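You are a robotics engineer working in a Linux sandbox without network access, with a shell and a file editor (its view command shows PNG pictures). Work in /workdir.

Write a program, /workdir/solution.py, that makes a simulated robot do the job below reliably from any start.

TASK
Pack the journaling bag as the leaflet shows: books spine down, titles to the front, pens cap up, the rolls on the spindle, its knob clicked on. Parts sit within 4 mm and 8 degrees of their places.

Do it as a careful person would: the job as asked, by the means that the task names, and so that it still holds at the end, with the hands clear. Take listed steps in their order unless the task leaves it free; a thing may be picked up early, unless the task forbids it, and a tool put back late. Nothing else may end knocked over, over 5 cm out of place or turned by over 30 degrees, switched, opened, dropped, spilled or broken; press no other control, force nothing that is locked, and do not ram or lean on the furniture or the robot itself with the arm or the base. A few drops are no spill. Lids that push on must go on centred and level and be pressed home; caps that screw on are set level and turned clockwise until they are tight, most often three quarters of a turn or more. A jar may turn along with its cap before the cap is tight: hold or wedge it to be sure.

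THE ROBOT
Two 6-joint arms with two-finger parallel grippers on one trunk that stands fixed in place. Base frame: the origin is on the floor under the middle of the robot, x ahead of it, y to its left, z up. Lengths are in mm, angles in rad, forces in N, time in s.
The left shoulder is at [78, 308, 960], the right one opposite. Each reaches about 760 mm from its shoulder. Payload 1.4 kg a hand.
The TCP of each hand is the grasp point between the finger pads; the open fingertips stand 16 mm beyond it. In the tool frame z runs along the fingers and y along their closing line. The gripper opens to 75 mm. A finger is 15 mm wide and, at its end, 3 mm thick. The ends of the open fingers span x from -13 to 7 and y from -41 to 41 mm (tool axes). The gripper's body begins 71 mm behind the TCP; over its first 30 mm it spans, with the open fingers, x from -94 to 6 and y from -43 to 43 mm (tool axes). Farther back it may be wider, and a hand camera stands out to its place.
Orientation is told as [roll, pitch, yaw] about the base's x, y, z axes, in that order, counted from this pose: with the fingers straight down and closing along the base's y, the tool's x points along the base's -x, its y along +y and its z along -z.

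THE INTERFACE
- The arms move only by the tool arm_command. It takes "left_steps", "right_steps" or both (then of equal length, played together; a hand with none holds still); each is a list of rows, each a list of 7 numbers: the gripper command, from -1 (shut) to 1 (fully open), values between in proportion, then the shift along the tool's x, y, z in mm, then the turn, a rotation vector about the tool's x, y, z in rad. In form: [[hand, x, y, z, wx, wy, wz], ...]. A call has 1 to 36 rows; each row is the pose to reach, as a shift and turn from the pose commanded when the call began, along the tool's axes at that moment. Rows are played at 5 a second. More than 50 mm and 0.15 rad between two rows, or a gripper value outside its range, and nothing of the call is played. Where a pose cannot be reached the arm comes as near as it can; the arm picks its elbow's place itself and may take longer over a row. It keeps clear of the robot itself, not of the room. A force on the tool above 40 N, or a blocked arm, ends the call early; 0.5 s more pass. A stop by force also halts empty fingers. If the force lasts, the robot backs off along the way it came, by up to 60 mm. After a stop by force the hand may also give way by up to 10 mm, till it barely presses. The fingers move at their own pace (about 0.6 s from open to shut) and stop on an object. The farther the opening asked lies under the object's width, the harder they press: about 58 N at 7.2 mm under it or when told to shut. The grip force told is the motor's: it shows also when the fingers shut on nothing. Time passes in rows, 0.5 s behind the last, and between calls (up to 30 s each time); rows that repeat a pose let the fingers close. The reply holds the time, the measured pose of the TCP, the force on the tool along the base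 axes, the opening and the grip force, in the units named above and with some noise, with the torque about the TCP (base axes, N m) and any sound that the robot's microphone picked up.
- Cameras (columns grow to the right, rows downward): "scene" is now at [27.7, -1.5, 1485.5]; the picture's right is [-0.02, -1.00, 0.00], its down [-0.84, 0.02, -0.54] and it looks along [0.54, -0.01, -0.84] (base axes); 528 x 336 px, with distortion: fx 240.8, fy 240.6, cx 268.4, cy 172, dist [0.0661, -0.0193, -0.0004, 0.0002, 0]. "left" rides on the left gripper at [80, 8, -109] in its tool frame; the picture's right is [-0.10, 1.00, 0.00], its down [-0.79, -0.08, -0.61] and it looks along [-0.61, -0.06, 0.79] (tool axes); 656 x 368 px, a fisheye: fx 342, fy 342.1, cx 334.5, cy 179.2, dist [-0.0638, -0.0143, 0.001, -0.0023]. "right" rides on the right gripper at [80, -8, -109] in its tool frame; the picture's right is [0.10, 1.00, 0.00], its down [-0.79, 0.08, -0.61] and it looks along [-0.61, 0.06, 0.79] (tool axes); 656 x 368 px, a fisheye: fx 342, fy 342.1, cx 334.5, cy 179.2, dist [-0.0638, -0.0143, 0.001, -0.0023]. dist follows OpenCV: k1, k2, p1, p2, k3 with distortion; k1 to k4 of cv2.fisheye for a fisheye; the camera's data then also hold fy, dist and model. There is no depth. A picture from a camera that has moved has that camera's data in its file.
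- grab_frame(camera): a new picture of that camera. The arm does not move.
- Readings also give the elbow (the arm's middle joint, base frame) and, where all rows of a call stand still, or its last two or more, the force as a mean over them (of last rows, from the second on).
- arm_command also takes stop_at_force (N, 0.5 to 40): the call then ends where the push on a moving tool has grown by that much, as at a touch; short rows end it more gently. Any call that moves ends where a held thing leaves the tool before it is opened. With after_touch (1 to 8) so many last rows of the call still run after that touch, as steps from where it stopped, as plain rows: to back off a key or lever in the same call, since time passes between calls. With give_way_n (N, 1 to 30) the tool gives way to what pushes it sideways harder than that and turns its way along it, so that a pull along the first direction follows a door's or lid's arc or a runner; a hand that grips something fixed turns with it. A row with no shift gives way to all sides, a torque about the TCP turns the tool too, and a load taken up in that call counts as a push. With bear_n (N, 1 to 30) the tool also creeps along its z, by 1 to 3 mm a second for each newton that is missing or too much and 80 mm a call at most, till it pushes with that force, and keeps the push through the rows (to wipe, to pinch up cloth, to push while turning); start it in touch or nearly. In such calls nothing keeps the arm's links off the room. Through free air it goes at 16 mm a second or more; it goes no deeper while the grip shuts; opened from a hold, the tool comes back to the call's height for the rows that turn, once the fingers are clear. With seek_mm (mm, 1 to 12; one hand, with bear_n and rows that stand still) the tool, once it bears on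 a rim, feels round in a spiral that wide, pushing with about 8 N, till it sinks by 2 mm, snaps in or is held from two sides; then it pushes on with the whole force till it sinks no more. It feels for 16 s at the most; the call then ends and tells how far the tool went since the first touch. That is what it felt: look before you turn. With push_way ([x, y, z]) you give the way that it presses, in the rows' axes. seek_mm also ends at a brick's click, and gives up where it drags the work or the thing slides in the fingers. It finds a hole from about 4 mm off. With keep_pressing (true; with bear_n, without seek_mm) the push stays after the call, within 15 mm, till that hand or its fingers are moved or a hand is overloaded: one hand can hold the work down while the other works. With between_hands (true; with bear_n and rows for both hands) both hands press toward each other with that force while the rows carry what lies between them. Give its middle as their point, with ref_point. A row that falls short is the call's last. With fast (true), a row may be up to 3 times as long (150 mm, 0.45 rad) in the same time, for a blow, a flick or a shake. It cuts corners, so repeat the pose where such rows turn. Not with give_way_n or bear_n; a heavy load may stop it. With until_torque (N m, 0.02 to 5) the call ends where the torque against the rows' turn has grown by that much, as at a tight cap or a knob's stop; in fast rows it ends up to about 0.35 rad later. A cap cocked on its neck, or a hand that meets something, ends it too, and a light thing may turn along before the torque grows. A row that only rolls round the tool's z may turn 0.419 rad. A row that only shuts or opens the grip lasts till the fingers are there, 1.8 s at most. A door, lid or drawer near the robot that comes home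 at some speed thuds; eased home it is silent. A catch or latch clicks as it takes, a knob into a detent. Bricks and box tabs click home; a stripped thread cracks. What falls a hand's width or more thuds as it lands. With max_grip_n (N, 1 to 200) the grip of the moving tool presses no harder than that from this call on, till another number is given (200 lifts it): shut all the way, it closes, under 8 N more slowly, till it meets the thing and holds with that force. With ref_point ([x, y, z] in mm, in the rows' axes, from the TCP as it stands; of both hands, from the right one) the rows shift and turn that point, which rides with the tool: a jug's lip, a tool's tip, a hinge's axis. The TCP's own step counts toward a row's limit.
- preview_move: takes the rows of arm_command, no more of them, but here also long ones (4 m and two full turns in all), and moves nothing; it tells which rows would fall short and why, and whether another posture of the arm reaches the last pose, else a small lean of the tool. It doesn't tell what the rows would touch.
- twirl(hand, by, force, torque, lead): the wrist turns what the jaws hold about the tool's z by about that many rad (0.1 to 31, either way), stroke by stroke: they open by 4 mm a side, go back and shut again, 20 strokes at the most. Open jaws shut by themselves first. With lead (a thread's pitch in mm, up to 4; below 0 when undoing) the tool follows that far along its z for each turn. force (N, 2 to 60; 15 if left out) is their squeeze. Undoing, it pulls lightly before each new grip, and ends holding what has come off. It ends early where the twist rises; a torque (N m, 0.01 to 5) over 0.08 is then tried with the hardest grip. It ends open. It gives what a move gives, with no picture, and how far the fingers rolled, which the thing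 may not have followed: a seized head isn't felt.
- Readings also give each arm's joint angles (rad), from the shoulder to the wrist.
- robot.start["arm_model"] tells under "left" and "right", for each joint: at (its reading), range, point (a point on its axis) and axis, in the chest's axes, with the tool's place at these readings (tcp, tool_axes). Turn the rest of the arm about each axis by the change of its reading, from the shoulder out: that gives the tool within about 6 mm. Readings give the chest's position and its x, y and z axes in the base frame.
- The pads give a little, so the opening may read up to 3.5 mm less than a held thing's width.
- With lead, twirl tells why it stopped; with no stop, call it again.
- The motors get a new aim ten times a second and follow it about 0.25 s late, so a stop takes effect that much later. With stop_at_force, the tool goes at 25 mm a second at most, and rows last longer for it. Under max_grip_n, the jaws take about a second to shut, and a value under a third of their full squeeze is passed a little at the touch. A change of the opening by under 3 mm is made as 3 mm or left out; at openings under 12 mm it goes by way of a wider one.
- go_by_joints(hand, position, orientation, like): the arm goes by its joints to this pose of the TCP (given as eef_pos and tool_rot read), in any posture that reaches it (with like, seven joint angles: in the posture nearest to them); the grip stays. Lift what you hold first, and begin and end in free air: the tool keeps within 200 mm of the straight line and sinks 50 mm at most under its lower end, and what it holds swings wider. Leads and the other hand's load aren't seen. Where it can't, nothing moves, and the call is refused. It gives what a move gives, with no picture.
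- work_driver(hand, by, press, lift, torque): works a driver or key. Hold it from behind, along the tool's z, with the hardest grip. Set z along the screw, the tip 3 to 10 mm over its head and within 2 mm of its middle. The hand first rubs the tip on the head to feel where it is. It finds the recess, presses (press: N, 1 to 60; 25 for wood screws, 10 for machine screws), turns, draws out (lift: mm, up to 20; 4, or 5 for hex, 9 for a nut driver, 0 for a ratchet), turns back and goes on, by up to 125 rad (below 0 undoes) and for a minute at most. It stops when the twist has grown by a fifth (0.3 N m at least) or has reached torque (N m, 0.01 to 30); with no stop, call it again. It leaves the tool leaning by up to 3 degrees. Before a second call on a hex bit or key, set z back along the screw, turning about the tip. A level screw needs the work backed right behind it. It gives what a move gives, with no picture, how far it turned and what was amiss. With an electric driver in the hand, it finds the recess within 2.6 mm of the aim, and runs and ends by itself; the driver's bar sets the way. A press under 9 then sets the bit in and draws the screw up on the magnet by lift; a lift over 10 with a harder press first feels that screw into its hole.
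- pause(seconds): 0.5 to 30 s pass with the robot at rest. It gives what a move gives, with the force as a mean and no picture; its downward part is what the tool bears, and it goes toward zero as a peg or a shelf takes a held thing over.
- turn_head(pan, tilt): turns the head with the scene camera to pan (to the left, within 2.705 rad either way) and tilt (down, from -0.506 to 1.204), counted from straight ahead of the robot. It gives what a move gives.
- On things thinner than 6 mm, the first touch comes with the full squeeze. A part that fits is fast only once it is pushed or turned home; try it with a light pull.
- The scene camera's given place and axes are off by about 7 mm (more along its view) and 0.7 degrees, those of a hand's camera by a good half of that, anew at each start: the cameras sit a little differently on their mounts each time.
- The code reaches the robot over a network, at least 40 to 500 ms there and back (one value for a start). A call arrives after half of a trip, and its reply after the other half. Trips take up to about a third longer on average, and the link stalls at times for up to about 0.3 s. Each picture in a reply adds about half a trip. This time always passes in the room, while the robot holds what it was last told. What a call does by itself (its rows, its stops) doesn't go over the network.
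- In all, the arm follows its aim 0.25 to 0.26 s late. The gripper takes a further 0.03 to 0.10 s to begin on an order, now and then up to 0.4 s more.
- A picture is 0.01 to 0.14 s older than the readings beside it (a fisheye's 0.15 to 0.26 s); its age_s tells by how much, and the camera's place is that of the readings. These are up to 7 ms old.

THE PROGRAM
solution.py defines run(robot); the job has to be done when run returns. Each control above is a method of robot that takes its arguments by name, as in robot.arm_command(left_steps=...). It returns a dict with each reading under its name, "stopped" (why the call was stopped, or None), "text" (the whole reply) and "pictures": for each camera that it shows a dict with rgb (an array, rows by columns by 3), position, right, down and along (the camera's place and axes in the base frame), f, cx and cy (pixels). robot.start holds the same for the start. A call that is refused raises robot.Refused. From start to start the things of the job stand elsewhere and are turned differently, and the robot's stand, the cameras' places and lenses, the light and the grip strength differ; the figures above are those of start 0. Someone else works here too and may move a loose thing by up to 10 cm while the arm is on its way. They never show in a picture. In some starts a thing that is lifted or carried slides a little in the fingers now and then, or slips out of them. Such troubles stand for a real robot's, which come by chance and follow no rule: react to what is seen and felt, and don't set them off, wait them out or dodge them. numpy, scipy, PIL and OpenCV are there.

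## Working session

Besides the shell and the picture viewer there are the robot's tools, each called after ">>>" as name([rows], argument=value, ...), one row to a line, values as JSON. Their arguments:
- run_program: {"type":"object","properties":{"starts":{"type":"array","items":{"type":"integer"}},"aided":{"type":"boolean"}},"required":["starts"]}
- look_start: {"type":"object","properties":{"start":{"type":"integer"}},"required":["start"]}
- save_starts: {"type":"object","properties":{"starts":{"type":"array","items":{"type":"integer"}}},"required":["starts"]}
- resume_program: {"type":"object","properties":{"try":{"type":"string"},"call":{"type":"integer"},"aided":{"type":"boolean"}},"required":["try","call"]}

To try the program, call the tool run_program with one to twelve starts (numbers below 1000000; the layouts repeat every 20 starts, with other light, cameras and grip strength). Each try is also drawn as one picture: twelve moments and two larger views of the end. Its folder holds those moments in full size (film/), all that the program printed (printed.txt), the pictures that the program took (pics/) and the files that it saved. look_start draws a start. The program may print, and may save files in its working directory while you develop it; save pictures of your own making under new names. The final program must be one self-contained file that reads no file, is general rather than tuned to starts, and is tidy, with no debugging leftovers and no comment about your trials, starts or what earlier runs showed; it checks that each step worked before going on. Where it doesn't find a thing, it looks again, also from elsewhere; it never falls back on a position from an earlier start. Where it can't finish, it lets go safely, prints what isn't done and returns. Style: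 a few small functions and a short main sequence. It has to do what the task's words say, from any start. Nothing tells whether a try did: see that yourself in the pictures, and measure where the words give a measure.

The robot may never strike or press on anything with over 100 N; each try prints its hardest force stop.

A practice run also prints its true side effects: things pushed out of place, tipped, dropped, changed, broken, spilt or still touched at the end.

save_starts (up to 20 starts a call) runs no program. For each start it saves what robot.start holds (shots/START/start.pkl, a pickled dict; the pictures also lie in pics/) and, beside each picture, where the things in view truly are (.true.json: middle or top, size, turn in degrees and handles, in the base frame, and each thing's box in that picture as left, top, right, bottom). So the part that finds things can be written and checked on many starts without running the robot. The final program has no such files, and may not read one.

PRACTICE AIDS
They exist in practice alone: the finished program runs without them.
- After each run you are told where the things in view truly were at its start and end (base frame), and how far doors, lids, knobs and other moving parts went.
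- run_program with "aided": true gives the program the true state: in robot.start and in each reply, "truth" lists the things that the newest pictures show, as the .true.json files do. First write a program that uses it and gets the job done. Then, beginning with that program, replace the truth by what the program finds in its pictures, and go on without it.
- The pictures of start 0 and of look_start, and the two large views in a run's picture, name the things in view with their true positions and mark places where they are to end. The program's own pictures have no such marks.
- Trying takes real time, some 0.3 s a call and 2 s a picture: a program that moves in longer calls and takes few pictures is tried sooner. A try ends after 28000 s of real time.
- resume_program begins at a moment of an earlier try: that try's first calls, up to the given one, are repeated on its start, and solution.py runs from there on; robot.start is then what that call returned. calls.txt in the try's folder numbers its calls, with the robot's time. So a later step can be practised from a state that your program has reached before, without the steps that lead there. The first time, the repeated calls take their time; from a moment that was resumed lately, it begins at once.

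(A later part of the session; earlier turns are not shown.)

```bash
cd /workdir; cat src/p4_belief.py src/p5_vision.py
```

```text
# ---------------------------------------------------------------- what is known, and how well

def sigmas(along, up, tip, turn):
    """Standard deviations of a pose: sideways, upward, tipping and turning."""
    return np.array([along, along, up, tip, tip, turn], float)


def covariance(spread):
    """A spread is a row of standard deviations, or a matrix whose columns are such steps."""
    root = np.diag(spread) if np.ndim(spread) == 1 else spread
    return root @ root.T


class Belief:
    """A Kalman filter over the errors of all nodes: arms, cameras and things."""

    def __init__(self):
        self.cov, self.nodes = np.zeros((0, 0)), []

    def enrol(self, node, spread):
        count = len(self.cov)
        self.cov = np.pad(self.cov, (0, len(spread)))
        self.nodes.append(node)
        slots = np.arange(count, count + len(spread))
        self.fade(slots, spread)
        return slots

    def fade(self, slots, spread, keep=0.0):
        """Keep only a share of what is known of some numbers."""
        self.cov[slots] *= keep
        self.cov[:, slots] *= keep
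        self.loosen(slots, np.sqrt(1 - keep ** 2) * np.asarray(spread))

    def loosen(self, slots, spread):
        self.cov[np.ix_(slots, slots)] += covariance(spread)

    def spread_of(self, slope):
        return slope @ self.cov @ slope.T

    def fuse(self, slope, info, pull, final=True):
        """Take in a measurement of `slope @ errors`, given as information matrix and vector.
        One that isn't final only moves the estimates."""
        link = self.cov @ slope.T
        gain = link @ inverse(np.eye(len(info)) + info @ slope @ link)
        if final:
            self.cov -= gain @ info @ link.T
            self.cov = (self.cov + self.cov.T) / 2
        for node in self.nodes:
            node.absorb(gain[node.slots] @ pull)


class Node:
    """A frame with an uncertain pose on its carrier, or in the room where it has none."""

    def __init__(self, belief, local, spread, carrier=None):
        self.belief, self.local, self.carrier = belief, local, carrier
        self.slots = belief.enrol(self, spread)

    @property
    def pose(self):
        return self.local if self.carrier is None else self.carrier.pose @ self.local

    def slope(self):
        """How the pose, in its own axes, depends on the belief's errors."""
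        slope = np.zeros((6, len(self.belief.cov)))
        slope[:, self.slots] = np.eye(6)
        return slope if self.carrier is None else slope + adjoint(inverse(self.local)) @ self.carrier.slope()

    def slope_from(self, other):
        return self.slope() - adjoint(inverse(self.pose) @ other.pose) @ other.slope()

    def absorb(self, step):
        self.local = self.local @ pose_of(step)

    def put(self, local, spread, carrier=None):
        self.local, self.carrier = local, carrier
        self.belief.fade(self.slots, spread)

    def loosen(self, spread):
        self.belief.loosen(self.slots, spread)


class Thing(Node):
    """A node with a shape; its origin lies under its middle, with x along its length and y to its back."""

    def __init__(self, belief, name, shape):
        super().__init__(belief, np.eye(4), np.zeros(6))
        self.name, self.shape, self.found = name, shape, False

    def put(self, local, spread, carrier=None):
        super().put(local, spread, carrier)
        self.found = True


class ArmModel:
    """Where a tool truly is for its joint readings. The unknowns are joint offsets, the base's
    place, sag under gravity, play in the first joint and a small rest that changes along the way."""
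    WANDER = np.array([0.5, 0.5, 0.5, 0.003, 0.003, 0.003])
    SPREAD = np.r_[[0.035] * 6, 4, 4, 4, 0.02, 0.02, 0.01, [0.015] * 4, 0.002, WANDER]

    def __init__(self, belief, side):
        self.belief, self.side = belief, side
        self.errors = np.zeros(len(self.SPREAD))
        self.errors[16] = -0.0027
        self.slots = belief.enrol(self, self.SPREAD)
        self.joints, self.swing, self.pose = None, 0.0, None

    def true_pose(self, joints, errors=None):
        errors = self.errors if errors is None else errors
        shoulder, elbow, wrist, tool = link_frames(self.side, joints)
        hand = apply(tool, [(-44, 0, -100)])[..., 0, :]
        outward = spin(2, self.side * joints[..., 0])[..., :3, :2]
        out = [np.einsum('...i,...ij->...j', p - arm_base(self.side)[:3, 3], outward)
               for p in (elbow[..., :3, 3], wrist[..., :3, 3], hand)]
        levers = np.stack([out[0][..., 0] + out[2][..., 0], out[2][..., 0] - out[0][..., 0],
                           out[2][..., 0] - out[1][..., 0], out[2][..., 1]], -1) / (700, 400, 200, 200)
        bent = joints + errors[..., :6]
        bent[..., 1:5] += levers * errors[..., 12:16]
        bent[..., 0] += self.swing * errors[..., 16]
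        base = arm_base(self.side)
        return base @ pose_of(errors[..., 6:12]) @ inverse(base) @ forward(self.side, bent) @ pose_of(errors[..., 17:])

    def joints_for(self, pose):
        """The joint readings at which the tool truly has this pose."""
        aim = pose
        for _ in range(4):
            joints = backward(self.side, aim)
            aim = forward(self.side, joints) @ inverse(self.true_pose(joints)) @ pose
        return backward(self.side, aim)

    def read(self, reading):
        joints = backward(self.side, reading)
        if self.joints is not None:
            way = np.linalg.norm(step_of(inverse(forward(self.side, self.joints)) @ reading) * (1, 1, 1, 200, 200, 200))
            keep = np.exp(-max(way - 0.3, 0) / 150)
            self.errors[17:] *= keep
            self.belief.fade(self.slots[17:], self.WANDER, keep)
            self.swing = np.clip(self.swing + (joints[0] - self.joints[0]) / 0.0027, -1, 1)
        self.joints, self.pose = joints, self.true_pose(joints)

    def slope(self):
        nudges = np.diag(self.SPREAD * 1e-3)
        slope = np.zeros((6, len(self.belief.cov)))
        slope[:, self.slots] = step_of(inverse(self.pose) @ self.true_pose(self.joints, self.errors + nudges)).T / nudges.diagonal()
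        return slope

    def absorb(self, step):
        self.errors += step
        self.pose = self.true_pose(self.joints)


# ---------------------------------------------------------------- fitting outlines to pictures

TONE_AXES = np.array([[0.3, 1.8, 0.9], [0.5, -1.8, 0.9], [0.2, 0.0, -1.8]], np.float32)
MODEL_ERROR = np.diag(np.square([0.12, 0.12, 0.25, 0.002, 0.002, 0.001]))
RANDOM = np.random.default_rng(0)


def tone(rgb):
    """Brightness and two colour differences; their contrasts don't depend on exposure or colour cast."""
    return np.log(np.asarray(rgb, np.float32) + 12) @ TONE_AXES


def lookup(image, pixels):
    pixels = pixels.astype(np.float32)
    rows = pixels.reshape(-1, pixels.shape[-2], 2)
    values = [cv2.remap(image, rows[i:i + 30000], None, cv2.INTER_LINEAR, borderMode=cv2.BORDER_REPLICATE)
              for i in range(0, len(rows), 30000)]
    return np.concatenate(values).reshape(pixels.shape[:-1] + image.shape[2:])


def given_pose(picture):
    pose = shift(*picture['position'])
    pose[:3, :3] = Rotation.from_matrix(np.c_[picture['right'], picture['down'], picture['along']]).as_matrix()
    return pose


class View:
    """A picture with the pose it was taken from, made `shrink` times smaller."""

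    def __init__(self, picture, pose, shrink=1):
        self.picture, self.pose, self.lens = picture, pose, np.array(picture['dist'], float)
        self.fisheye = picture['model'] == 'fisheye'
        self.focal = np.array([picture['f'], picture['fy']]) / shrink
        self.middle = (np.array([picture['cx'], picture['cy']]) + 0.5) / shrink - 0.5
        rgb = cv2.resize(np.asarray(picture['rgb'], np.float32), None, fx=1 / shrink, fy=1 / shrink, interpolation=cv2.INTER_AREA)
        self.size = np.array(rgb.shape[1::-1])
        self.rgb = cv2.GaussianBlur(rgb, (0, 0), 0.6)
        self.tones, self.soft_tones = tone(self.rgb), cv2.GaussianBlur(tone(rgb), (0, 0), 1.1)

    def project(self, points):
        """The pixels of points given in the camera's axes."""
        across, k = np.linalg.norm(points[..., :2], axis=-1, keepdims=True) + 1e-9, self.lens
        angle = np.arctan2(across, points[..., 2:])
        if self.fisheye:
            radius = angle * np.polyval([k[3], k[2], k[1], k[0], 1], np.minimum(angle, 1.2) ** 2)
        else:
            radius = np.tan(np.minimum(angle, 1.2))
            radius = radius * np.polyval([k[4], k[1], k[0], 1], np.minimum(radius, 1.8) ** 2)
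        return points[..., :2] / across * radius * self.focal + self.middle

    def depth_map(self, scene):
        """How far the nearest of the scene's shapes is at and round each pixel."""
        angles = np.linspace(0, 1.05, 50)
        radii = (self.project(np.c_[np.sin(angles), 0 * angles, np.cos(angles)]) - self.middle)[:, 0] / self.focal[0]
        grid = np.stack(np.meshgrid(*[(np.arange(n) + 0.5) * size / n - 0.5 for n, size in zip((164, 92), self.size)]), -1)
        grid = (grid.reshape(-1, 2) - self.middle) / self.focal
        angle = np.interp(np.linalg.norm(grid, axis=1), radii, angles)[:, None]
        rays = np.c_[unit(grid) * np.sin(angle), np.cos(angle)] @ self.pose[:3, :3].T
        depth, colour = cast(scene, self.pose[:3, 3], rays)
        depth = np.where((colour == TABLE_COLOUR).all(1), 3000, depth).reshape(92, 164).astype(np.float32)
        return cv2.resize(cv2.erode(depth, np.ones((3, 3))), tuple(self.size), interpolation=cv2.INTER_NEAREST)

    def shows(self, pixels, border=3):
        inside = ((pixels > border) & (pixels < self.size - 1 - border)).all(-1)
        return inside & (np.linalg.norm((pixels - self.middle) / self.focal, axis=-1) < (0.93 if self.fisheye else 2))


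def dot(a, b):
    return np.einsum('...i,...i', a, b)


def agreement(inner, outer, own, expected):
    """From 0 to 1: how much the tones on both sides of an edge show the contrast expected there,
    or at least the thing's own tone against some other background."""
    seen, due = inner - outer, dot(expected, expected)
    power = dot(seen, seen)
    contrast = np.exp(-(power + due - 2 * dot(seen, expected)) / (0.15 + 0.9 * due))
    leeway = 1 / (np.float32([0.7, 0.1, 0.1]) + np.float32([0, 0.25, 0.25]) * dot(own[..., 1:], own[..., 1:])[..., None])
    colour = np.exp(-dot((inner - own) ** 2, leeway)) - np.exp(-dot((outer - own) ** 2, leeway))
    return power / (power + 0.003 + 0.03 * np.minimum(due, 1)) * np.maximum(contrast, 0.8 * colour)


class Outline:
    """The edges that a shape should show in a view, with the contrast expected across each."""

    def __init__(self, view, shape, pose, scene=(), most=500):
        self.view, self.seen_as = view, inverse(view.pose) @ pose
        eye = inverse(self.seen_as)[:3, 3]
        points, runs = np.swapaxes(shape.contours(eye), 0, 1)
        pixels = self.project(points)
        along = self.project(points + runs) - pixels
        length = np.linalg.norm(along, axis=1) * view.shows(pixels)
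        gap = max(2.5, length.sum() / most / 2)
        picked = np.diff(np.floor(np.cumsum(length) / gap), prepend=0) > 0
        points, runs, pixels, along = points[picked], runs[picked], pixels[picked], along[picked]
        normals = unit(along[:, ::-1] * (1, -1))
        aside = unit(np.cross(points - eye, runs))
        aside *= 1.5 / (((self.project(points + aside) - pixels) * normals).sum(1, keepdims=True) + 1e-9)
        sights = apply(pose, np.vstack([points, points + aside, points - aside])) - view.pose[:3, 3]
        depth, colour = cast([(shape, pose), *scene], view.pose[:3, 3], unit(sights))
        depth, tones = depth.reshape(3, -1), tone(colour).reshape(3, -1, 3)
        inward = np.where(depth[1] < depth[2], 1, -1).astype(np.float32)[:, None]
        own, expected = np.where(inward > 0, tones[1], tones[2]), (tones[1] - tones[2]) * inward
        distance, normals = np.linalg.norm(points - eye, axis=1), normals * inward
        strength = np.linalg.norm(expected, axis=1)
        kept = (depth[0] > distance - 1) & (depth.min(0) > distance - 40) & (strength > 0.08)
        self.points, self.pixels, self.normals, self.expected = points[kept], pixels[kept], normals[kept], expected[kept]
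        self.own, self.distance, self.weights = own[kept], distance[kept], np.tanh(strength[kept] / 0.4) * gap / 2.5
        self.length = self.weights.sum() * 2.5
        lens = np.stack([self.project(self.points + 0.1 * axis) - self.pixels for axis in np.eye(3)], -1) / 0.1
        self.slopes = np.concatenate([lens, -lens @ skew(self.points)], -1)     # pixels per step of the pose

    def project(self, points):
        return self.view.project(apply(self.seen_as, points))

    def moved(self, steps):
        return self.pixels.astype(np.float32) + np.tensordot(steps, self.slopes, (1, 2)).astype(np.float32)

    def rate(self, steps):
        """How well the picture bears out each edge after each of some steps of the pose."""
        pixels, aside = self.moved(steps), 1.7 * self.normals.astype(np.float32)
        inner, outer = lookup(self.view.soft_tones, pixels + aside), lookup(self.view.soft_tones, pixels - aside)
        return agreement(inner, outer, self.own, self.expected)

    def match(self, step, reach):
        """How far the picture's edges lie from the outline after a step, and how like it they are."""
        along = np.arange(-reach - 1.5, reach + 1.6, 0.5)
        strips = self.moved(step[None])[0, :, None] + self.normals[:, None] * along[:, None]
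        tones, rgb = lookup(self.view.tones, strips), lookup(self.view.rgb, strips)
        like = agreement(tones[:, 6:], tones[:, :-6], self.own[:, None], self.expected[:, None])
        rise = np.linalg.norm(rgb[:, 2:] - rgb[:, :-2], axis=-1)
        before, peak, after = rise[:, 1:-3], rise[:, 2:-2], rise[:, 3:-1]
        like = like * ((peak >= before) & (peak > after))
        best = np.arange(len(like)), (like * np.sqrt(peak) * np.exp(-(along[3:-3] / reach) ** 2)).argmax(1)
        fraction = (before - after)[best] / np.minimum((before + after - 2 * peak)[best], -1e-6)
        return along[3:-3][best[1]] + 0.25 * np.clip(fraction, -1, 1), like[best]


def align(view, shape, pose, spread, scene):
    """The step of the pose, within its covariance, after which the outline fits best."""
    values, vectors = np.linalg.eigh(spread)
    root, best = vectors * np.sqrt(np.maximum(values, 0)), np.zeros(6)
    for scale in (1.4, 0.5, 0.2, 0.08):
        outline = Outline(view, shape, pose @ pose_of(root @ best), scene, most=200)
        if len(outline.weights) < 8:
            break
        effect = np.einsum('nij,ni->nj', outline.slopes, outline.normals) @ root * scale
        pixels = np.linalg.svd(effect, compute_uv=False) / np.sqrt(len(effect))
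        if pixels[0] < 0.6:
            break
        tries = RANDOM.normal(size=(int(min(60 * np.prod(1 + pixels), 6000)), 6)) * scale
        tries[0] = 0
        fit = outline.rate(tries @ root.T) @ outline.weights / outline.weights.sum()
        best = best + tries[(fit - 0.003 * np.square(best + tries).sum(1)).argmax()]
    return root @ best


@dataclass
class Fit:
    """An outline's fit: the step to the pose seen, what the picture tells of that step, the share
    of the outline that was found, and the outline's length in pixels."""
    step: np.ndarray
    info: np.ndarray
    pull: np.ndarray
    quality: float
    length: float


def fit_outline(view, shape, pose, spread, scene):
    start = align(view, shape, pose, spread, scene)
    outline = Outline(view, shape, pose @ pose_of(start), scene)
    if len(outline.weights) < 8:
        return Fit(start, np.zeros((6, 6)), np.zeros(6), 0.0, 0.0)
    effect, step = np.einsum('nij,ni->nj', outline.slopes, outline.normals), np.zeros(6)
    for reach in (3.0, 2.0, 1.5, 1.5):
        offsets, like = outline.match(step, reach)
        offsets = offsets + effect @ step
        for _ in range(3):
            miss = offsets - effect @ step
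            weights = like / (1 + (miss / (0.3 * reach)) ** 2) / 0.6 ** 2
            info = effect.T * weights @ effect
            pull = effect.T * weights @ offsets + info @ start
            step = spread @ np.linalg.solve(np.eye(6) + info @ spread, pull) - start
    quality = like * np.exp(-miss ** 2) @ outline.weights / outline.weights.sum()
    damping = inverse(np.eye(6) + info @ MODEL_ERROR)
    return Fit(start + step, damping @ info, damping @ pull, quality, outline.length)


def search(view, shape, scene, region, turns, cell):
    """The best poses of a shape that stands on the table within a region (x from, to, y from, to),
    as a list of score and pose; what the scene hides is left out."""
    rows, columns = np.indices(view.size[::-1])
    hidden = view.depth_map(scene) * view.shows(np.stack([columns, rows], -1))
    found = []
    for x, y in itertools.product(np.arange(region[0] + cell / 2, region[1] + cell / 2, cell),
                                  np.arange(region[2] + cell / 2, region[3] + cell / 2, cell)):
        middle = apply(inverse(view.pose), [(x, y, TABLE_Z)])
        if not view.shows(view.project(middle))[0]:
            continue
        ticks = np.linspace(-cell / 2, cell / 2, int(cell * view.focal[0] / np.linalg.norm(middle) / 2) + 2)
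        shifts = np.stack(np.meshgrid(ticks, ticks, [0.0]), -1).reshape(-1, 3)
        for yaw in turns:
            outline = Outline(view, shape, on_table(x, y, yaw), most=80)
            if len(outline.weights) >= 8:
                steps = np.c_[shifts @ spin(2, yaw)[:3, :3], 0 * shifts]
                weights = (lookup(hidden, outline.moved(steps)) > outline.distance - 10) * outline.weights
                scores = (outline.rate(steps) * weights).sum(1) / (weights.sum(1) + 0.3 * outline.weights.sum() + 4)
                found.append((scores.max(), on_table(x, y, yaw) @ pose_of(steps[scores.argmax()])))
    return sorted(found, key=lambda entry: -entry[0])
```

```bash
cd /workdir; cat src/p6_arms.py src/p7_paths.py
```

```text
# ---------------------------------------------------------------- driving an arm

JOINT_RANGE = np.array([[-2.5, -1.45, 0.45, -1.41, 0.1, -1.98], [2.9, 2.0, 2.9, 1.41, 3.04, 1.98]])
FRICTION = np.array([4, 15, 9, 7, 6, 6]) / 1000     # how far each joint trails its command
WIDE_OPEN = 75.0
PAD = 8.0           # the middle of the finger pads lies this far beyond the TCP


def way_along(poses):
    """The way gone along a row of poses; a turn counts as at the end of a long lever."""
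    steps = step_of(inverse(poses[:-1]) @ poses[1:])
    return np.r_[0, np.cumsum(np.maximum(np.linalg.norm(steps[:, :3], axis=1), 330 * np.linalg.norm(steps[:, 3:], axis=1)))]


class Arm(ArmModel):
    """An arm with its gripper and camera. The joint angles last commanded, `aim`, lead those
    that are meant by the `trail` of friction and by the `sag` that is left."""

    def __init__(self, robot, belief, name):
        super().__init__(belief, 1 if name == 'right' else -1)
        self.robot, self.name, self.held = robot, name, None
        self.note(robot.start)
        self.mount = inverse(forward(self.side, self.joints)) @ given_pose(robot.start['pictures'][name])
        self.camera = Node(belief, self.mount, [2, 2, 4, 0.005, 0.005, 0.005], self)
        self.asked = WIDE_OPEN
        self.relax()

    @property
    def shape(self):
        return gripper_shape(self.side, round(self.opening, 1))

    @property
    def meant(self):
        return self.aim - self.trail - self.sag

    @property
    def range(self):
        """The joints' range as they read it; the wrist's stop lies where it truly is."""
        return JOINT_RANGE - np.eye(6)[3] * max(self.errors[3], -0.04)

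    def leeway(self, joints):
        return np.minimum(joints - self.range[0], self.range[1] - joints).min(-1)

    def relax(self):
        self.aim, self.trail, self.sag = self.joints, np.zeros(6), np.zeros(6)

    def note(self, reply):
        reading = shift(*reply[self.name + '_eef_pos'])
        reading[:3, :3] = Rotation.from_euler('xyz', reply[self.name + '_tool_rot']).as_matrix()
        self.read(reading @ DOWN)
        self.reply, self.opening = reply, reply[self.name + '_gripper_width']
        self.force = np.array(reply[self.name + '_force'])

    def play(self, path, **options):
        """Command joint angles row by row. Tells whether all were played."""
        for rows in np.array_split(path, (len(path) + 35) // 36):
            steps = step_of(inverse(forward(self.side, self.aim)) @ forward(self.side, rows))
            steps = np.c_[np.full(len(rows), self.asked / WIDE_OPEN * 2 - 1), steps]
            self.note(self.robot.arm_command(**{self.name + '_steps': steps.tolist()}, **options))
            self.aim = rows[-1]
            if self.reply['stopped']:
                self.relax()
                return False
        return True

    def paced(self, path, pace):
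        """Rows along a path of joint angles, `pace` apart, that start and end gently."""
        path = np.vstack([self.meant, path])
        way = way_along(forward(self.side, path)) + 1e-6 * np.arange(len(path))
        count = int(way[-1] / pace) + 3
        speed = np.minimum(np.minimum(np.arange(count), np.arange(count)[::-1]) + 1, 3)
        return np.stack([np.interp(np.cumsum(speed) / speed.sum() * way[-1], way, joint) for joint in path.T], 1)

    def follow(self, path, pace=32.0, touching=False):
        """Go along a path of joint angles, with each joint led by as much as it trails."""
        rows, leads = self.paced(path, pace), []
        for move in np.diff(np.vstack([self.meant, rows]), axis=0):
            self.trail = np.clip(self.trail + 3 * move, -FRICTION, FRICTION)
            leads.append(self.trail + self.sag)
        rows = rows + leads
        played = self.play(np.vstack([rows, rows[-1]]))
        if played and not touching:
            lag = self.aim - self.joints
            self.trail = np.where(np.abs(self.trail) < FRICTION, np.clip(lag - self.sag, -FRICTION, FRICTION), self.trail)
            self.sag += 0.75 * (lag - self.trail - self.sag)
            self.trail = lag - self.sag
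        return played

    def press(self, way, force, **options):
        """Push along a direction in the room till the tool bears with some force."""
        self.play(np.tile(self.aim, (12, 1)), bear_n=force, push_way=(way @ self.pose[:3, :3]).tolist(), **options)
        self.relax()

    def set_grip(self, opening, **options):
        self.asked = float(np.clip(opening, 0, WIDE_OPEN))
        self.play(np.tile(self.aim, (3, 1)), **options)

    def photo(self):
        picture = self.robot.grab_frame(camera=self.name)['pictures'][self.name]
        self.read(given_pose(picture) @ inverse(self.mount))
        return View(picture, self.camera.pose)


# ---------------------------------------------------------------- keeping clear of things

MARGIN = 22.0       # the room kept round the hand on its way
# Frame, low and high corner and rounding of the table, the robot's plate, its mast and its arms' feet.
FIXED = [(np.eye(4), (160, -2000, 0), (2000, 2000, TABLE_Z), 0), (np.eye(4), (-200, -450, 0), (160, 450, 870), 0),
         (np.eye(4), (-70, -50, 0), (30, 50, 1600), 50), *[(shift(60, y), (-55, -55, 0), (55, 55, 1000), 55) for y in (-300, 300)]]


def blocks_of(thing):
    """Boxes, some with rounded corners, that hold a thing; the bag's are its deck, walls and spindle."""
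    bodies = thing.shape.solids[1:-1] if thing.name == 'bag' else [thing.shape]
    return [(thing.pose, body.low * (1, 1, 0), body.high, (body.high - body.low)[:2].min() / 2 * body.round) for body in bodies]


def clearance(balls, blocks):
    """The least room between sets of balls (x, y, z, radius) and blocks; more than 40 mm counts as 40."""
    flat = balls.reshape(-1, 4).astype(np.float32)
    room = np.full(len(flat), 40.0)
    for pose, low, high, rounding in blocks:
        middle, half = apply(pose, [np.add(low, high) / 2])[0], np.subtract(high, low) / 2
        extent = np.abs(pose[:3, :3]) @ half + 40
        near = np.flatnonzero(flat[:, 2] - flat[:, 3] < middle[2] + extent[2])
        for axis in (1, 0):
            near = near[np.abs(flat[near, axis] - middle[axis]) - flat[near, 3] < extent[axis]]
        x, y, z = (np.abs((flat[near, :3] - middle) @ pose[:3, :3]) - half + (rounding, rounding, 0)).T
        aside = beyond(x, y) - rounding
        room[near] = np.minimum(room[near], beyond(aside, z) - flat[near, 3])
    return room.reshape(balls.shape[:-1]).min(-1, initial=40.0)


def beyond(a, b):
    """The distance from a corner, given those from its two faces."""
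    return np.hypot(np.maximum(a, 0), np.maximum(b, 0)) + np.minimum(np.maximum(a, b), 0)


@functools.cache
def hand_balls(side, opening):
    """Balls that fill the fingers, the palm, the wrist and the camera, in the tool's axes."""
    balls = []
    for z in (14.5, 10, 4, -2, -9, -17, -26, -37, -50):
        far, inner, outer = [np.interp(-z, [-cut[0] for cut in FINGER], [cut[k] for cut in FINGER]) for k in (1, 2, 3)]
        radius = (outer - inner) / 2
        balls += [(x, way * (opening / 2 + inner + radius), z, radius) for way in (-1, 1)
                  for x in np.linspace(far + radius, 6 - radius, int((6 - far) / (2 * radius + 3)) + 2)]
    balls += [(x, y, -83, 20) for x in (-76, -44, -12) for y in (-30, 0, 30)]
    balls += [(-44, 0, -125, 40), (-44, 0, -170, 45), (80, -8 * side, -115, 26), (40, 0, -130, 20)]
    return np.array(balls)


def carried(poses, balls):
    return np.concatenate([apply(poses, balls[:, :3]), np.broadcast_to(balls[:, 3:], poses.shape[:-2] + (len(balls), 1))], -1)


def arm_balls(arm, joints, opening, load=None):
    """Balls that fill the forearm, the hand and what it holds, for each set of joint angles."""
    _, elbow, wrist, _ = link_frames(arm.side, joints)
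    hand = hand_balls(arm.side, round(opening))
    if load is not None:
        skin = load.shape.skin[::len(load.shape.skin) // 150 + 1]
        hand = np.vstack([hand, np.c_[apply(load.local, skin), np.zeros(len(skin))]])
    return np.concatenate([carried(arm.true_pose(joints), hand), carried(wrist, np.array([(0, 0, 0, 50), (0, 0, -50, 50)])),
                           carried(elbow, np.array([(x, 0, 60, 50) for x in (120, 180)]))], -2)


def reach_for(arm, poses, pivot, leans):
    """Joint angles for tool poses, and how far each had to lean. Where the reach runs out, the tool
    leans outward about a pivot that rides with it, by the first of the leans that will do."""
    pivots = np.einsum('...ij,...j', poses[..., :3, :3], pivot) + poses[..., :3, 3]
    outward = shift(*pivots.T) @ spin(2, np.arctan2(*(pivots - arm_base(arm.side)[:3, 3]).T[1::-1]))
    joints, leant = np.full((len(poses), 6), 9.0), np.zeros(len(poses))
    for lean in leans:
        short = np.flatnonzero(arm.leeway(joints) < 0)
        if len(short):
            tried = arm.joints_for(outward[short] @ spin(1, -lean) @ inverse(outward[short]) @ poses[short])
            better = arm.leeway(tried) > arm.leeway(joints[short]) - 1e-9
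            joints[short[better]], leant[short[better]] = tried[better], lean
    return joints, leant


def column(arm, pose, heights):
    """Joint angles for the tool at some heights above a pose; it leans about the foot of what it holds."""
    pivot = (0, 0, PAD) if arm.held is None else arm.held.local[:3, 3]
    joints, _ = reach_for(arm, shift(z=np.array(heights, float)) @ pose, pivot, np.linspace(0, 1, 30) ** 2)
    return np.clip(joints, *arm.range)


def route(arm, goal, blocks):
    """A path of joint angles up as far as needed, across, and down toward a tool pose for as long
    as there is room all round."""
    heights = np.arange(0, 300, 10.0)
    ends = [column(arm, pose, heights) for pose in (arm.true_pose(arm.meant), goal)]
    rooms = [clearance(arm_balls(arm, end, arm.asked, arm.held), blocks) for end in ends]
    free = [np.flatnonzero(room >= min(MARGIN, room.max())) for room in rooms]
    best = -np.inf, None
    for up, down in sorted(itertools.product(*[np.r_[levels[::3], levels[-1]] for levels in free]), key=sum):
        across = np.linspace(ends[0][up], ends[1][down], int(np.abs(ends[0][up] - ends[1][down]).max() / 0.04) + 2)
        room = clearance(arm_balls(arm, across, arm.asked, arm.held), blocks).min()
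        if room > best[0]:
            best = room, np.vstack([ends[0][:up], across, ends[1][free[1][0]:down][::-1]])
        if room >= MARGIN:
            break
    return best[1]


def vantage(arm, target, distance, blocks, used=()):
    """A tool pose that points at a target from a distance, if possible from above and unlike those used."""
    slants = np.radians([0, 12, 24, 36, 48, 60])[:, None, None]
    ways, rolls = np.radians(np.arange(0, 360, 30))[:, None], np.radians(np.arange(0, 360, 20))
    poses = (shift(*target) @ spin(2, ways) @ spin(1, slants) @ spin(2, rolls) @ DOWN @ shift(z=-distance)).reshape(-1, 4, 4)
    joints = arm.joints_for(poses)
    poses, joints = poses[arm.leeway(joints) > 0.03], joints[arm.leeway(joints) > 0.03]
    if not len(poses):
        return None
    eyes = apply(poses, [arm.mount[:3, 3]])[:, 0]
    sights = np.linspace(target, eyes, 30, axis=1)[:, 3:]
    costs = 4 * (1 + poses[:, 2, 2]) + 0.1 * joints[:, 5] ** 2
    costs += np.maximum(MARGIN + 5 - clearance(arm_balls(arm, joints, WIDE_OPEN), blocks), 0)
    costs += 1.5 * (clearance(np.pad(sights, ((0, 0), (0, 0), (0, 1))), blocks[1:]) < 3)
    for pose in used:
        costs += 2 * np.exp(-np.square(eyes - apply(pose, [arm.mount[:3, 3]])).sum(1) / 130 ** 2)
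    return poses[costs.argmin()] if costs.min() < 12 else None


# ---------------------------------------------------------------- choosing how to hold a part

@dataclass
class Grips:
    """Ways to hold a part: the tool's poses in the part's axes, the widths gripped, and how awkward each is."""
    poses: np.ndarray
    widths: np.ndarray
    costs: np.ndarray


@functools.cache
def grips_for(shape):
    poses, widths, costs = [], [], []
    height, skin = shape.high[2], shape.skin[::len(shape.skin) // 600 + 1]
    depths = [depth for depth in (9, 14, 22, 35, 50) if depth < height - 25] or [4]
    for turn, depth in itertools.product(spin(2, np.arange(1 if shape.round else 4) * np.pi / 2), depths):
        length, width, _ = np.ptp(apply(inverse(turn), shape.edges[shape.edges[:, 0, 2] > height - depth - 9, 0]), axis=0)
        for aside, tilt in itertools.product(np.unique(np.linspace(-1, 1, 5) * (length > 60) * (length / 2 - 14)),
                                             np.radians(np.arange(-90, 91, 7.5)) if width < 45 else ()):
            pose = turn @ shift(aside, 0, height - depth) @ spin(1, tilt) @ DOWN @ shift(z=-PAD)
            x, _, z = apply(inverse(pose), skin).T
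            if ((z < -55) & (x > -102) & (x < 14)).any() or (np.hypot(x - 80, z + 115) < 34).any():
                continue
            foot = apply(inverse(pose), [(0, 0, 0)])[0]
            unseen = length < 60 and (80 - foot[0]) / (109 + foot[2]) < 0.17
            poses.append(pose), widths.append(width)
            costs.append(1.5 * tilt ** 2 + (aside / 55) ** 2 + 0.4 * (depth < 14) + (height - depth) / 100 + 1.5 * unseen + 0.5 * (width > 1.2 * length))
    return Grips(np.array(poses), np.array(widths), np.array(costs))


def rate_holds(arm, grips, poses, blocks, depth, slack, gaps=None):
    """For each grip: what it costs to hold a part at the best of some poses, `depth` down in a hole,
    with the fingers `slack` wider; that pose; and the gap by which the hand has to stay above it.
    With gaps the part is set down, without it is picked up."""
    tools = (poses[None] @ grips.poses[:, None]).reshape(-1, 4, 4)
    feet, widths = np.repeat(inverse(grips.poses)[:, :3, 3], len(poses), 0), np.repeat(grips.widths.round(), len(poses))
    leans = np.array([0, 0.025, 0.05, 0.075]) * (3 if gaps is None and depth == 0 else 1)
    pivots, gaps = (np.array([0, 0, PAD]), [0]) if gaps is None else (feet, gaps)
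    above, _ = reach_for(arm, shift(z=depth + 10.0) @ tools, feet, [0, leans[-1] + 0.04])
    costs = np.full((len(tools), len(gaps)), np.inf)
    for k, gap in enumerate(gaps):
        joints, lean = reach_for(arm, shift(z=gap) @ tools, pivots, leans)
        for width in np.unique(widths):
            able = (arm.leeway(joints) >= 0) & (arm.leeway(above) >= 0) & (widths == width)
            if able.any():
                balls = arm_balls(arm, joints[able], width + slack)
                room = np.where(clearance(balls, blocks[:1]) > 0, clearance(balls, blocks[1:]), -1)
                costs[able, k] = (np.exp((4 - room) / 3) + 30 * (room < 0) + gap / 12 + 2.5 * lean[able] / leans[-1]
                                  + np.exp(-arm.leeway(joints[able]) / 0.08))
    costs = costs.reshape(len(grips.poses), -1)
    return costs.min(1), poses[costs.argmin(1) // len(gaps)], np.array(gaps)[costs.argmin(1) % len(gaps)]
```

```bash
cd /workdir; cat src/p8_room.py src/p9_job.py; cat dev/e3.py
```

```text
# ---------------------------------------------------------------- finding and following the things

CARRIERS = ('bag', 'rack', 'block')
WORK_AREA = (200, 800, -600, 600)
SURE = 0.3          # an outline counts as found when this share of it shows


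class Room:
    """The robot and what it knows of the things before it."""

    def __init__(self, robot):
        self.robot, self.belief = robot, Belief()
        self.arms = [Arm(robot, self.belief, name) for name in ('left', 'right')]
        shapes = {'bag': bag_shape(), 'rack': rack_shape(), 'block': block_shape()} | part_shapes()
        self.things = {name: Thing(self.belief, name, shape) for name, shape in shapes.items()}
        self.bag, self.floor = self.things['bag'], 960.0
        self.head = Node(self.belief, np.eye(4), np.zeros(6))

    def known(self, without=None):
        return [thing for thing in self.things.values() if thing.found and thing is not without]

    def scene(self, without=None):
        return [(body.shape, body.pose) for body in self.arms + self.known(without)]

    def blocks(self, without=None):
        """All that a hand has to keep clear of."""
        standing = [thing for thing in self.known(without) if thing.carrier not in self.arms]
        unknown = [(np.eye(4), (160, -2000, 0), (2000, 2000, self.floor - MARGIN), 0)]
        return FIXED + unknown + [block for thing in standing for block in blocks_of(thing)]

    def go(self, arm, goal):
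        """Bring a tool to a pose, or as near above it as there is room, with the other arm out of the way."""
        for other in self.arms:
            if other is not arm:
                self.park(other)
        return arm.follow(route(arm, goal, self.blocks()))

    def park(self, arm):
        rest = shift(190, -510 * arm.side, 1030) @ spin(2, -arm.side) @ DOWN
        if np.linalg.norm(arm.pose[:3, 3] - rest[:3, 3]) > 60:
            arm.follow(route(arm, rest, self.blocks()))

    def head_view(self):
        for arm in self.arms:
            self.park(arm)
        self.robot.turn_head(pan=0.0, tilt=1.0)
        picture = self.robot.grab_frame(camera='scene')['pictures']['scene']
        self.head.put(given_pose(picture), [5, 5, 7, 0.01, 0.01, 0.01])
        return View(picture, self.head.pose)

    def fit(self, view, camera, thing, extra=np.zeros(6)):
        view.pose = camera.pose
        spread = self.belief.spread_of(thing.slope_from(camera)) + covariance(extra)
        return fit_outline(view, thing.shape, thing.pose, spread, self.scene(thing))

    def track(self, view, camera, thing, doubt):
        """Bring a thing's pose up to date from a view; it may have shifted by `doubt`. Gives the fit."""
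        fit = self.fit(view, camera, thing)
        if fit.length < 60:
            return fit
        if fit.quality < 0.55:
            other = self.fit(view, camera, thing, doubt)
            if other.quality > max(SURE, 1.25 * fit.quality) and other.length > 60:
                thing.loosen(doubt)
                fit = other
        if fit.quality > SURE and np.abs(fit.step * (1, 1, 1, 100, 100, 100)).max() > 3:
            self.belief.fuse(thing.slope_from(camera), fit.info, fit.pull, final=False)
            fit = self.fit(view, camera, thing)
        if fit.quality > SURE:
            self.belief.fuse(thing.slope_from(camera), fit.info, fit.pull)
        return fit

    def look(self, arm, *parts):
        """Take a picture with a hand's camera and follow the carriers and some parts in it."""
        view = arm.photo()
        things = [self.things[name] for name in CARRIERS] + list(parts)
        return {thing.name: self.track(view, arm.camera, thing, self.doubt(thing)) for thing in things if thing.found}

    def doubt(self, thing):
        """How far a thing may have been nudged, or have slid in the fingers."""
        if thing.carrier in self.arms:
            return adjoint(inverse(thing.local)) * (3, 0.2, 5, 0.003, 0.1, 0.003)
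        if thing.carrier is None:
            return sigmas(5, 0, 0, 0 if thing.shape.round else 10 / thing.shape.radius ** 1.1)
        return sigmas(1, 3, 0.03, 0)

    def find_carriers(self):
        """Find the bag, the rack and the block from the head, and with them the parts that they hold."""
        view = self.head_view()
        coarse, spread = View(view.picture, view.pose, 2), sigmas(12, 7, 0.012, 0.1)
        for name in CARRIERS:
            carrier, parts = self.things[name], {part: at for part, (home, at) in homes().items() if home == name}
            shape = Shape(*carrier.shape.solids, *[solid.moved(at) for part, at in parts.items() for solid in self.things[part].shape.solids])
            guesses = search(coarse, shape, self.scene(), WORK_AREA, np.radians(np.arange(0, 360, 12)), 300)[:30]
            fit, pose = max(((fit_outline(view, shape, pose, covariance(spread), self.scene()), pose) for _, pose in guesses),
                            key=lambda entry: entry[0].quality)
            pose = pose @ pose_of(fit.step)
            carrier.put(on_table(*pose[:2, 3], heading(pose)), sigmas(15, 0.3, 0.002, 0.05))
            for part, at in parts.items():
                self.things[part].put(at, sigmas(0.7, 0.3, 0.025, 0 if self.things[part].shape.round else 0.01), carrier)
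            self.track(view, self.head, carrier, np.zeros(6))

    def calibrate(self, arm):
        """Learn the errors of an arm and its camera from views of the fingers and the carriers."""
        used = []
        for name in ('bag', 'bag', 'rack' if arm.side < 0 else 'block', 'bag'):
            used.append(vantage(arm, self.things[name].pose[:3, 3] + (0, 0, 50), 210, self.blocks(), used))
            self.go(arm, used[-1])
            view = arm.photo()
            if len(used) == 1:
                slope = -adjoint(arm.camera.local) @ arm.camera.slope_from(arm)
                fit = fit_outline(view, arm.shape, arm.pose, self.belief.spread_of(slope), [])
                if fit.quality > SURE:
                    self.belief.fuse(slope, fit.info, fit.pull)
            for name in CARRIERS:
                self.track(view, arm.camera, self.things[name], np.zeros(6))


# ---------------------------------------------------------------- moving one part

@dataclass
class Plan:
    """Which arm takes a part, with the tool's pose in the part's axes and the width gripped."""
    cost: float
    arm: Arm
    grip: np.ndarray
    width: float


def turned(pose, turns):
    return pose @ spin(2, np.arange(turns) * 2 * np.pi / turns)


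def gaps_for(place):
    return [gap for gap in (0, 5, 10, 16, 22) if gap <= place.depth / 2]


def depth_of(part):
    """How deep a part stands in its hole."""
    return 0 if part.carrier is None else part.carrier.shape.high[2] - part.local[2, 3]


def plan_move(room, part, place):
    grips, blocks, plans = grips_for(part.shape), room.blocks(part), []
    for arm in room.arms:
        pick, poses, _ = rate_holds(arm, grips, turned(part.pose, place.turns), blocks, depth_of(part), 12)
        put, _, _ = rate_holds(arm, grips, turned(room.bag.pose @ place.pose, place.turns), blocks, place.depth, 5, gaps_for(place))
        best = (grips.costs + pick + put).argmin()
        plans.append(Plan((grips.costs + pick + put)[best], arm, inverse(part.pose) @ poses[best] @ grips.poses[best], grips.widths[best]))
    return min(plans, key=lambda plan: plan.cost)


def slide(arm, pose, height, pace, touching=False):
    """Move the tool straight up or down to a height above a pose."""
    start = arm.true_pose(arm.meant)[2, 3] - pose[2, 3]
    heights = np.linspace(start, height, int(abs(height - start) / 8) + 2)
    return arm.follow(column(arm, pose, heights[1:]), pace, touching)


def entry_poses(mouth, way, tilt, stages):
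    """A part's poses at its hole. Each stage gives the shift along `way` and across it, the height,
    and the share of the tilt, which leans the part toward `way`."""
    along, across, height, share = np.array(stages, float).T
    aside = np.outer(along, unit(way)) + np.outer(across, unit(way)[::-1] * (-1, 1))
    return mouth @ pose_of(np.c_[aside, height, np.outer(share, np.r_[(way * tilt)[::-1] * (-1, 1), 0])])


def choose_tilt(room, arm, mouth):
    """The way to lean a part, and how far about each axis, so that one edge of its foot leads into the hole."""
    part, blocks, options = arm.held, room.blocks(), []
    foot = np.ptp(part.shape.skin[part.shape.skin[:, 2] < 1, :2], axis=0)
    for angle, share in itertools.product(np.arange(1, 9, 1 if part.shape.round else 2) * np.pi / 4, (1, 0.7, 0.45)):
        way, tilt = np.sqrt(2) * np.array([np.cos(angle), np.sin(angle)]), share * np.minimum(0.14, 2.8 / foot)
        joints = arm.joints_for(entry_poses(mouth, way, tilt, [(-3, 0, 8, 1), (3, 0, 0, 1.1)]) @ inverse(part.local))
        balls = arm_balls(arm, joints, arm.opening, part)
        room_left = clearance(balls[:, balls[1, :, 2] > mouth[2, 3] + 12], blocks).min()
        options.append((np.exp((2 - room_left) / 2) + np.exp(-arm.leeway(joints).min() / 0.05) - 2 * share, way, tilt))
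    return min(options, key=lambda option: option[0])


def pinched(arm, part):
    """A part's pose in the tool's axes once the fingers have centred it and set it square to themselves."""
    local = inverse(arm.pose) @ part.pose
    across = unit(local[1, :3] * (1, 1, 0))
    across = local[:3, :3] @ (across if part.shape.round else across.round())
    local = pose_of(np.r_[0, 0, 0, np.cross(across, (0, 1, 0))]) @ local
    return shift(y=-local[1, 3]) @ local


def take(room, part, plan):
    arm, depth = plan.arm, depth_of(part)
    arm.asked = plan.width + 16
    room.go(arm, part.pose @ plan.grip)
    room.look(arm, part)
    slide(arm, part.pose @ plan.grip, 0, 14)
    room.look(arm, part)
    local = pinched(arm, part)
    arm.set_grip(0)
    part.put(local, adjoint(inverse(local)) * (0.8, 0.2, 0.8, 0.003, 0.012, 0.003), arm)
    arm.held = part
    slide(arm, arm.true_pose(arm.meant), depth + 12, 10)


def run(robot):
    pass

def off(room, part, seat):
    s = step_of(inverse(room.bag.pose @ seat) @ part.pose); return f'xyz {s[:3]} deg {np.degrees(s[3:])} F {part.carrier.force if part.carrier in room.arms else ""}'
def insert(room, arm, part, place):
    grips = Grips(inverse(part.local)[None], np.array([arm.opening]), np.zeros(1))
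    cost, poses, gaps = rate_holds(arm, grips, turned(room.bag.pose @ place.pose, place.turns), room.blocks(), place.depth, 5, gaps_for(place))
    seat, gap = inverse(room.bag.pose) @ poses[0], gaps[0]; top = seat @ shift(z=place.depth)
    say('put cost', cost, 'gap', gap, 'opening', arm.opening)
    mouth = lambda: room.bag.pose @ top
    height = lambda: (inverse(mouth()) @ part.pose)[2, 3]
    room.go(arm, mouth() @ inverse(part.local)); room.look(arm, part); say('above', off(room, part, top))
    c, way, tilt = choose_tilt(room, arm, mouth()); say('tilt', c, way, np.degrees(tilt))
    def move(stages, pace, wrong=(0, 0), **k):
        arm.follow(np.clip(arm.joints_for(entry_poses(mouth() @ shift(*wrong), way, tilt, stages) @ inverse(part.local)), *arm.range), pace, **k)
    variants = [(0, 5), (7, 4), (13, 4), (7, 7), (13, 7)]; order = RANDOM.permutation(5)
    for trial in range(9):
        pull, over = variants[order[trial]] if trial < 5 else (12, 5); wrong = RANDOM.normal(size=2) * 0.8
        move([(-3, 0, max(height(), 12), 0.2 if trial == 0 else 1), (-3, 0, 9, 1)], 7)
        room.look(arm, part); a = off(room, part, top)
        move([(-3, 0, 3, 1), (-3, 0, -over, 1)], 3, wrong, touching=True); b = off(room, part, top)
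        move([(pull * .6, pull * .75, -over, 1), (pull * .6, -pull * .75, -over, 1), (pull, 0, -over - 2, 1)], 5, touching=True); c = off(room, part, top)
        move([(pull * .4, 0, -over - 4, 0), (0, 0, -14, 0)], 5, touching=True); ok = height() < -5
        say('TRIAL', part.name[:6], pull, over, 'OK' if ok else 'no', '\n   hover', a, '\n   touch', b, '\n   pulled', c, '\n   end', off(room, part, top))
        if ok and trial >= 4: break
        move([(0, 0, 0, 0), (0, 0, 12, 0)], 6)
    if not ok: return False
    slide(arm, mouth() @ inverse(part.local), gap - place.depth - (5 if gap == 0 else 0), 6, touching=True); say('down', off(room, part, seat))
    arm.set_grip(arm.opening + 8); arm.held = None
    part.put(seat, sigmas(0.7, 3, 0.025, 0 if part.shape.round else 0.01), room.bag)
    slide(arm, arm.pose, 45, 12); room.look(arm, part); say('left', off(room, part, seat)); return True
def experiment(robot):
    room = Room(robot); room.find_carriers(); say('head', fits())
    x = np.mean([room.things[n].pose[0, 3] for n in CARRIERS]); say('carriers', [room.things[n].pose[:2, 3] for n in CARRIERS])
    for arm in room.arms:
        room.calibrate(arm); used = []
        for y in (60, 250, 440):
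            for dx in (-70, 70):
                pose = vantage(arm, np.array([x + dx, -arm.side * y, TABLE_Z]), 270, room.blocks(), used[-1:])
                if pose is not None: used.append(pose); room.go(arm, pose); room.look(arm)
    room.floor = 0; checkpoint(room, 'cal')
    for name in ('ticket album', 'pocket diary', 'eraser', 'paste stick', 'ruler', 'red pen'):
        part, place = room.things[name], leaflet()[name]
        plan = plan_move(room, part, place); say('====', name, plan.arm.name, f'{plan.cost:.1f} w{plan.width:.0f}', plan.grip[:3, 3], plan.grip[:3, 2])
        if plan.cost > 12: continue
        if plan.arm.side > 0 and room.arms[1].pose[1, 3] < -480: room.floor = 990; room.go(plan.arm, part.pose @ plan.grip); room.floor = 0
        take(room, part, plan)
        if not insert(room, plan.arm, part, place): break
```

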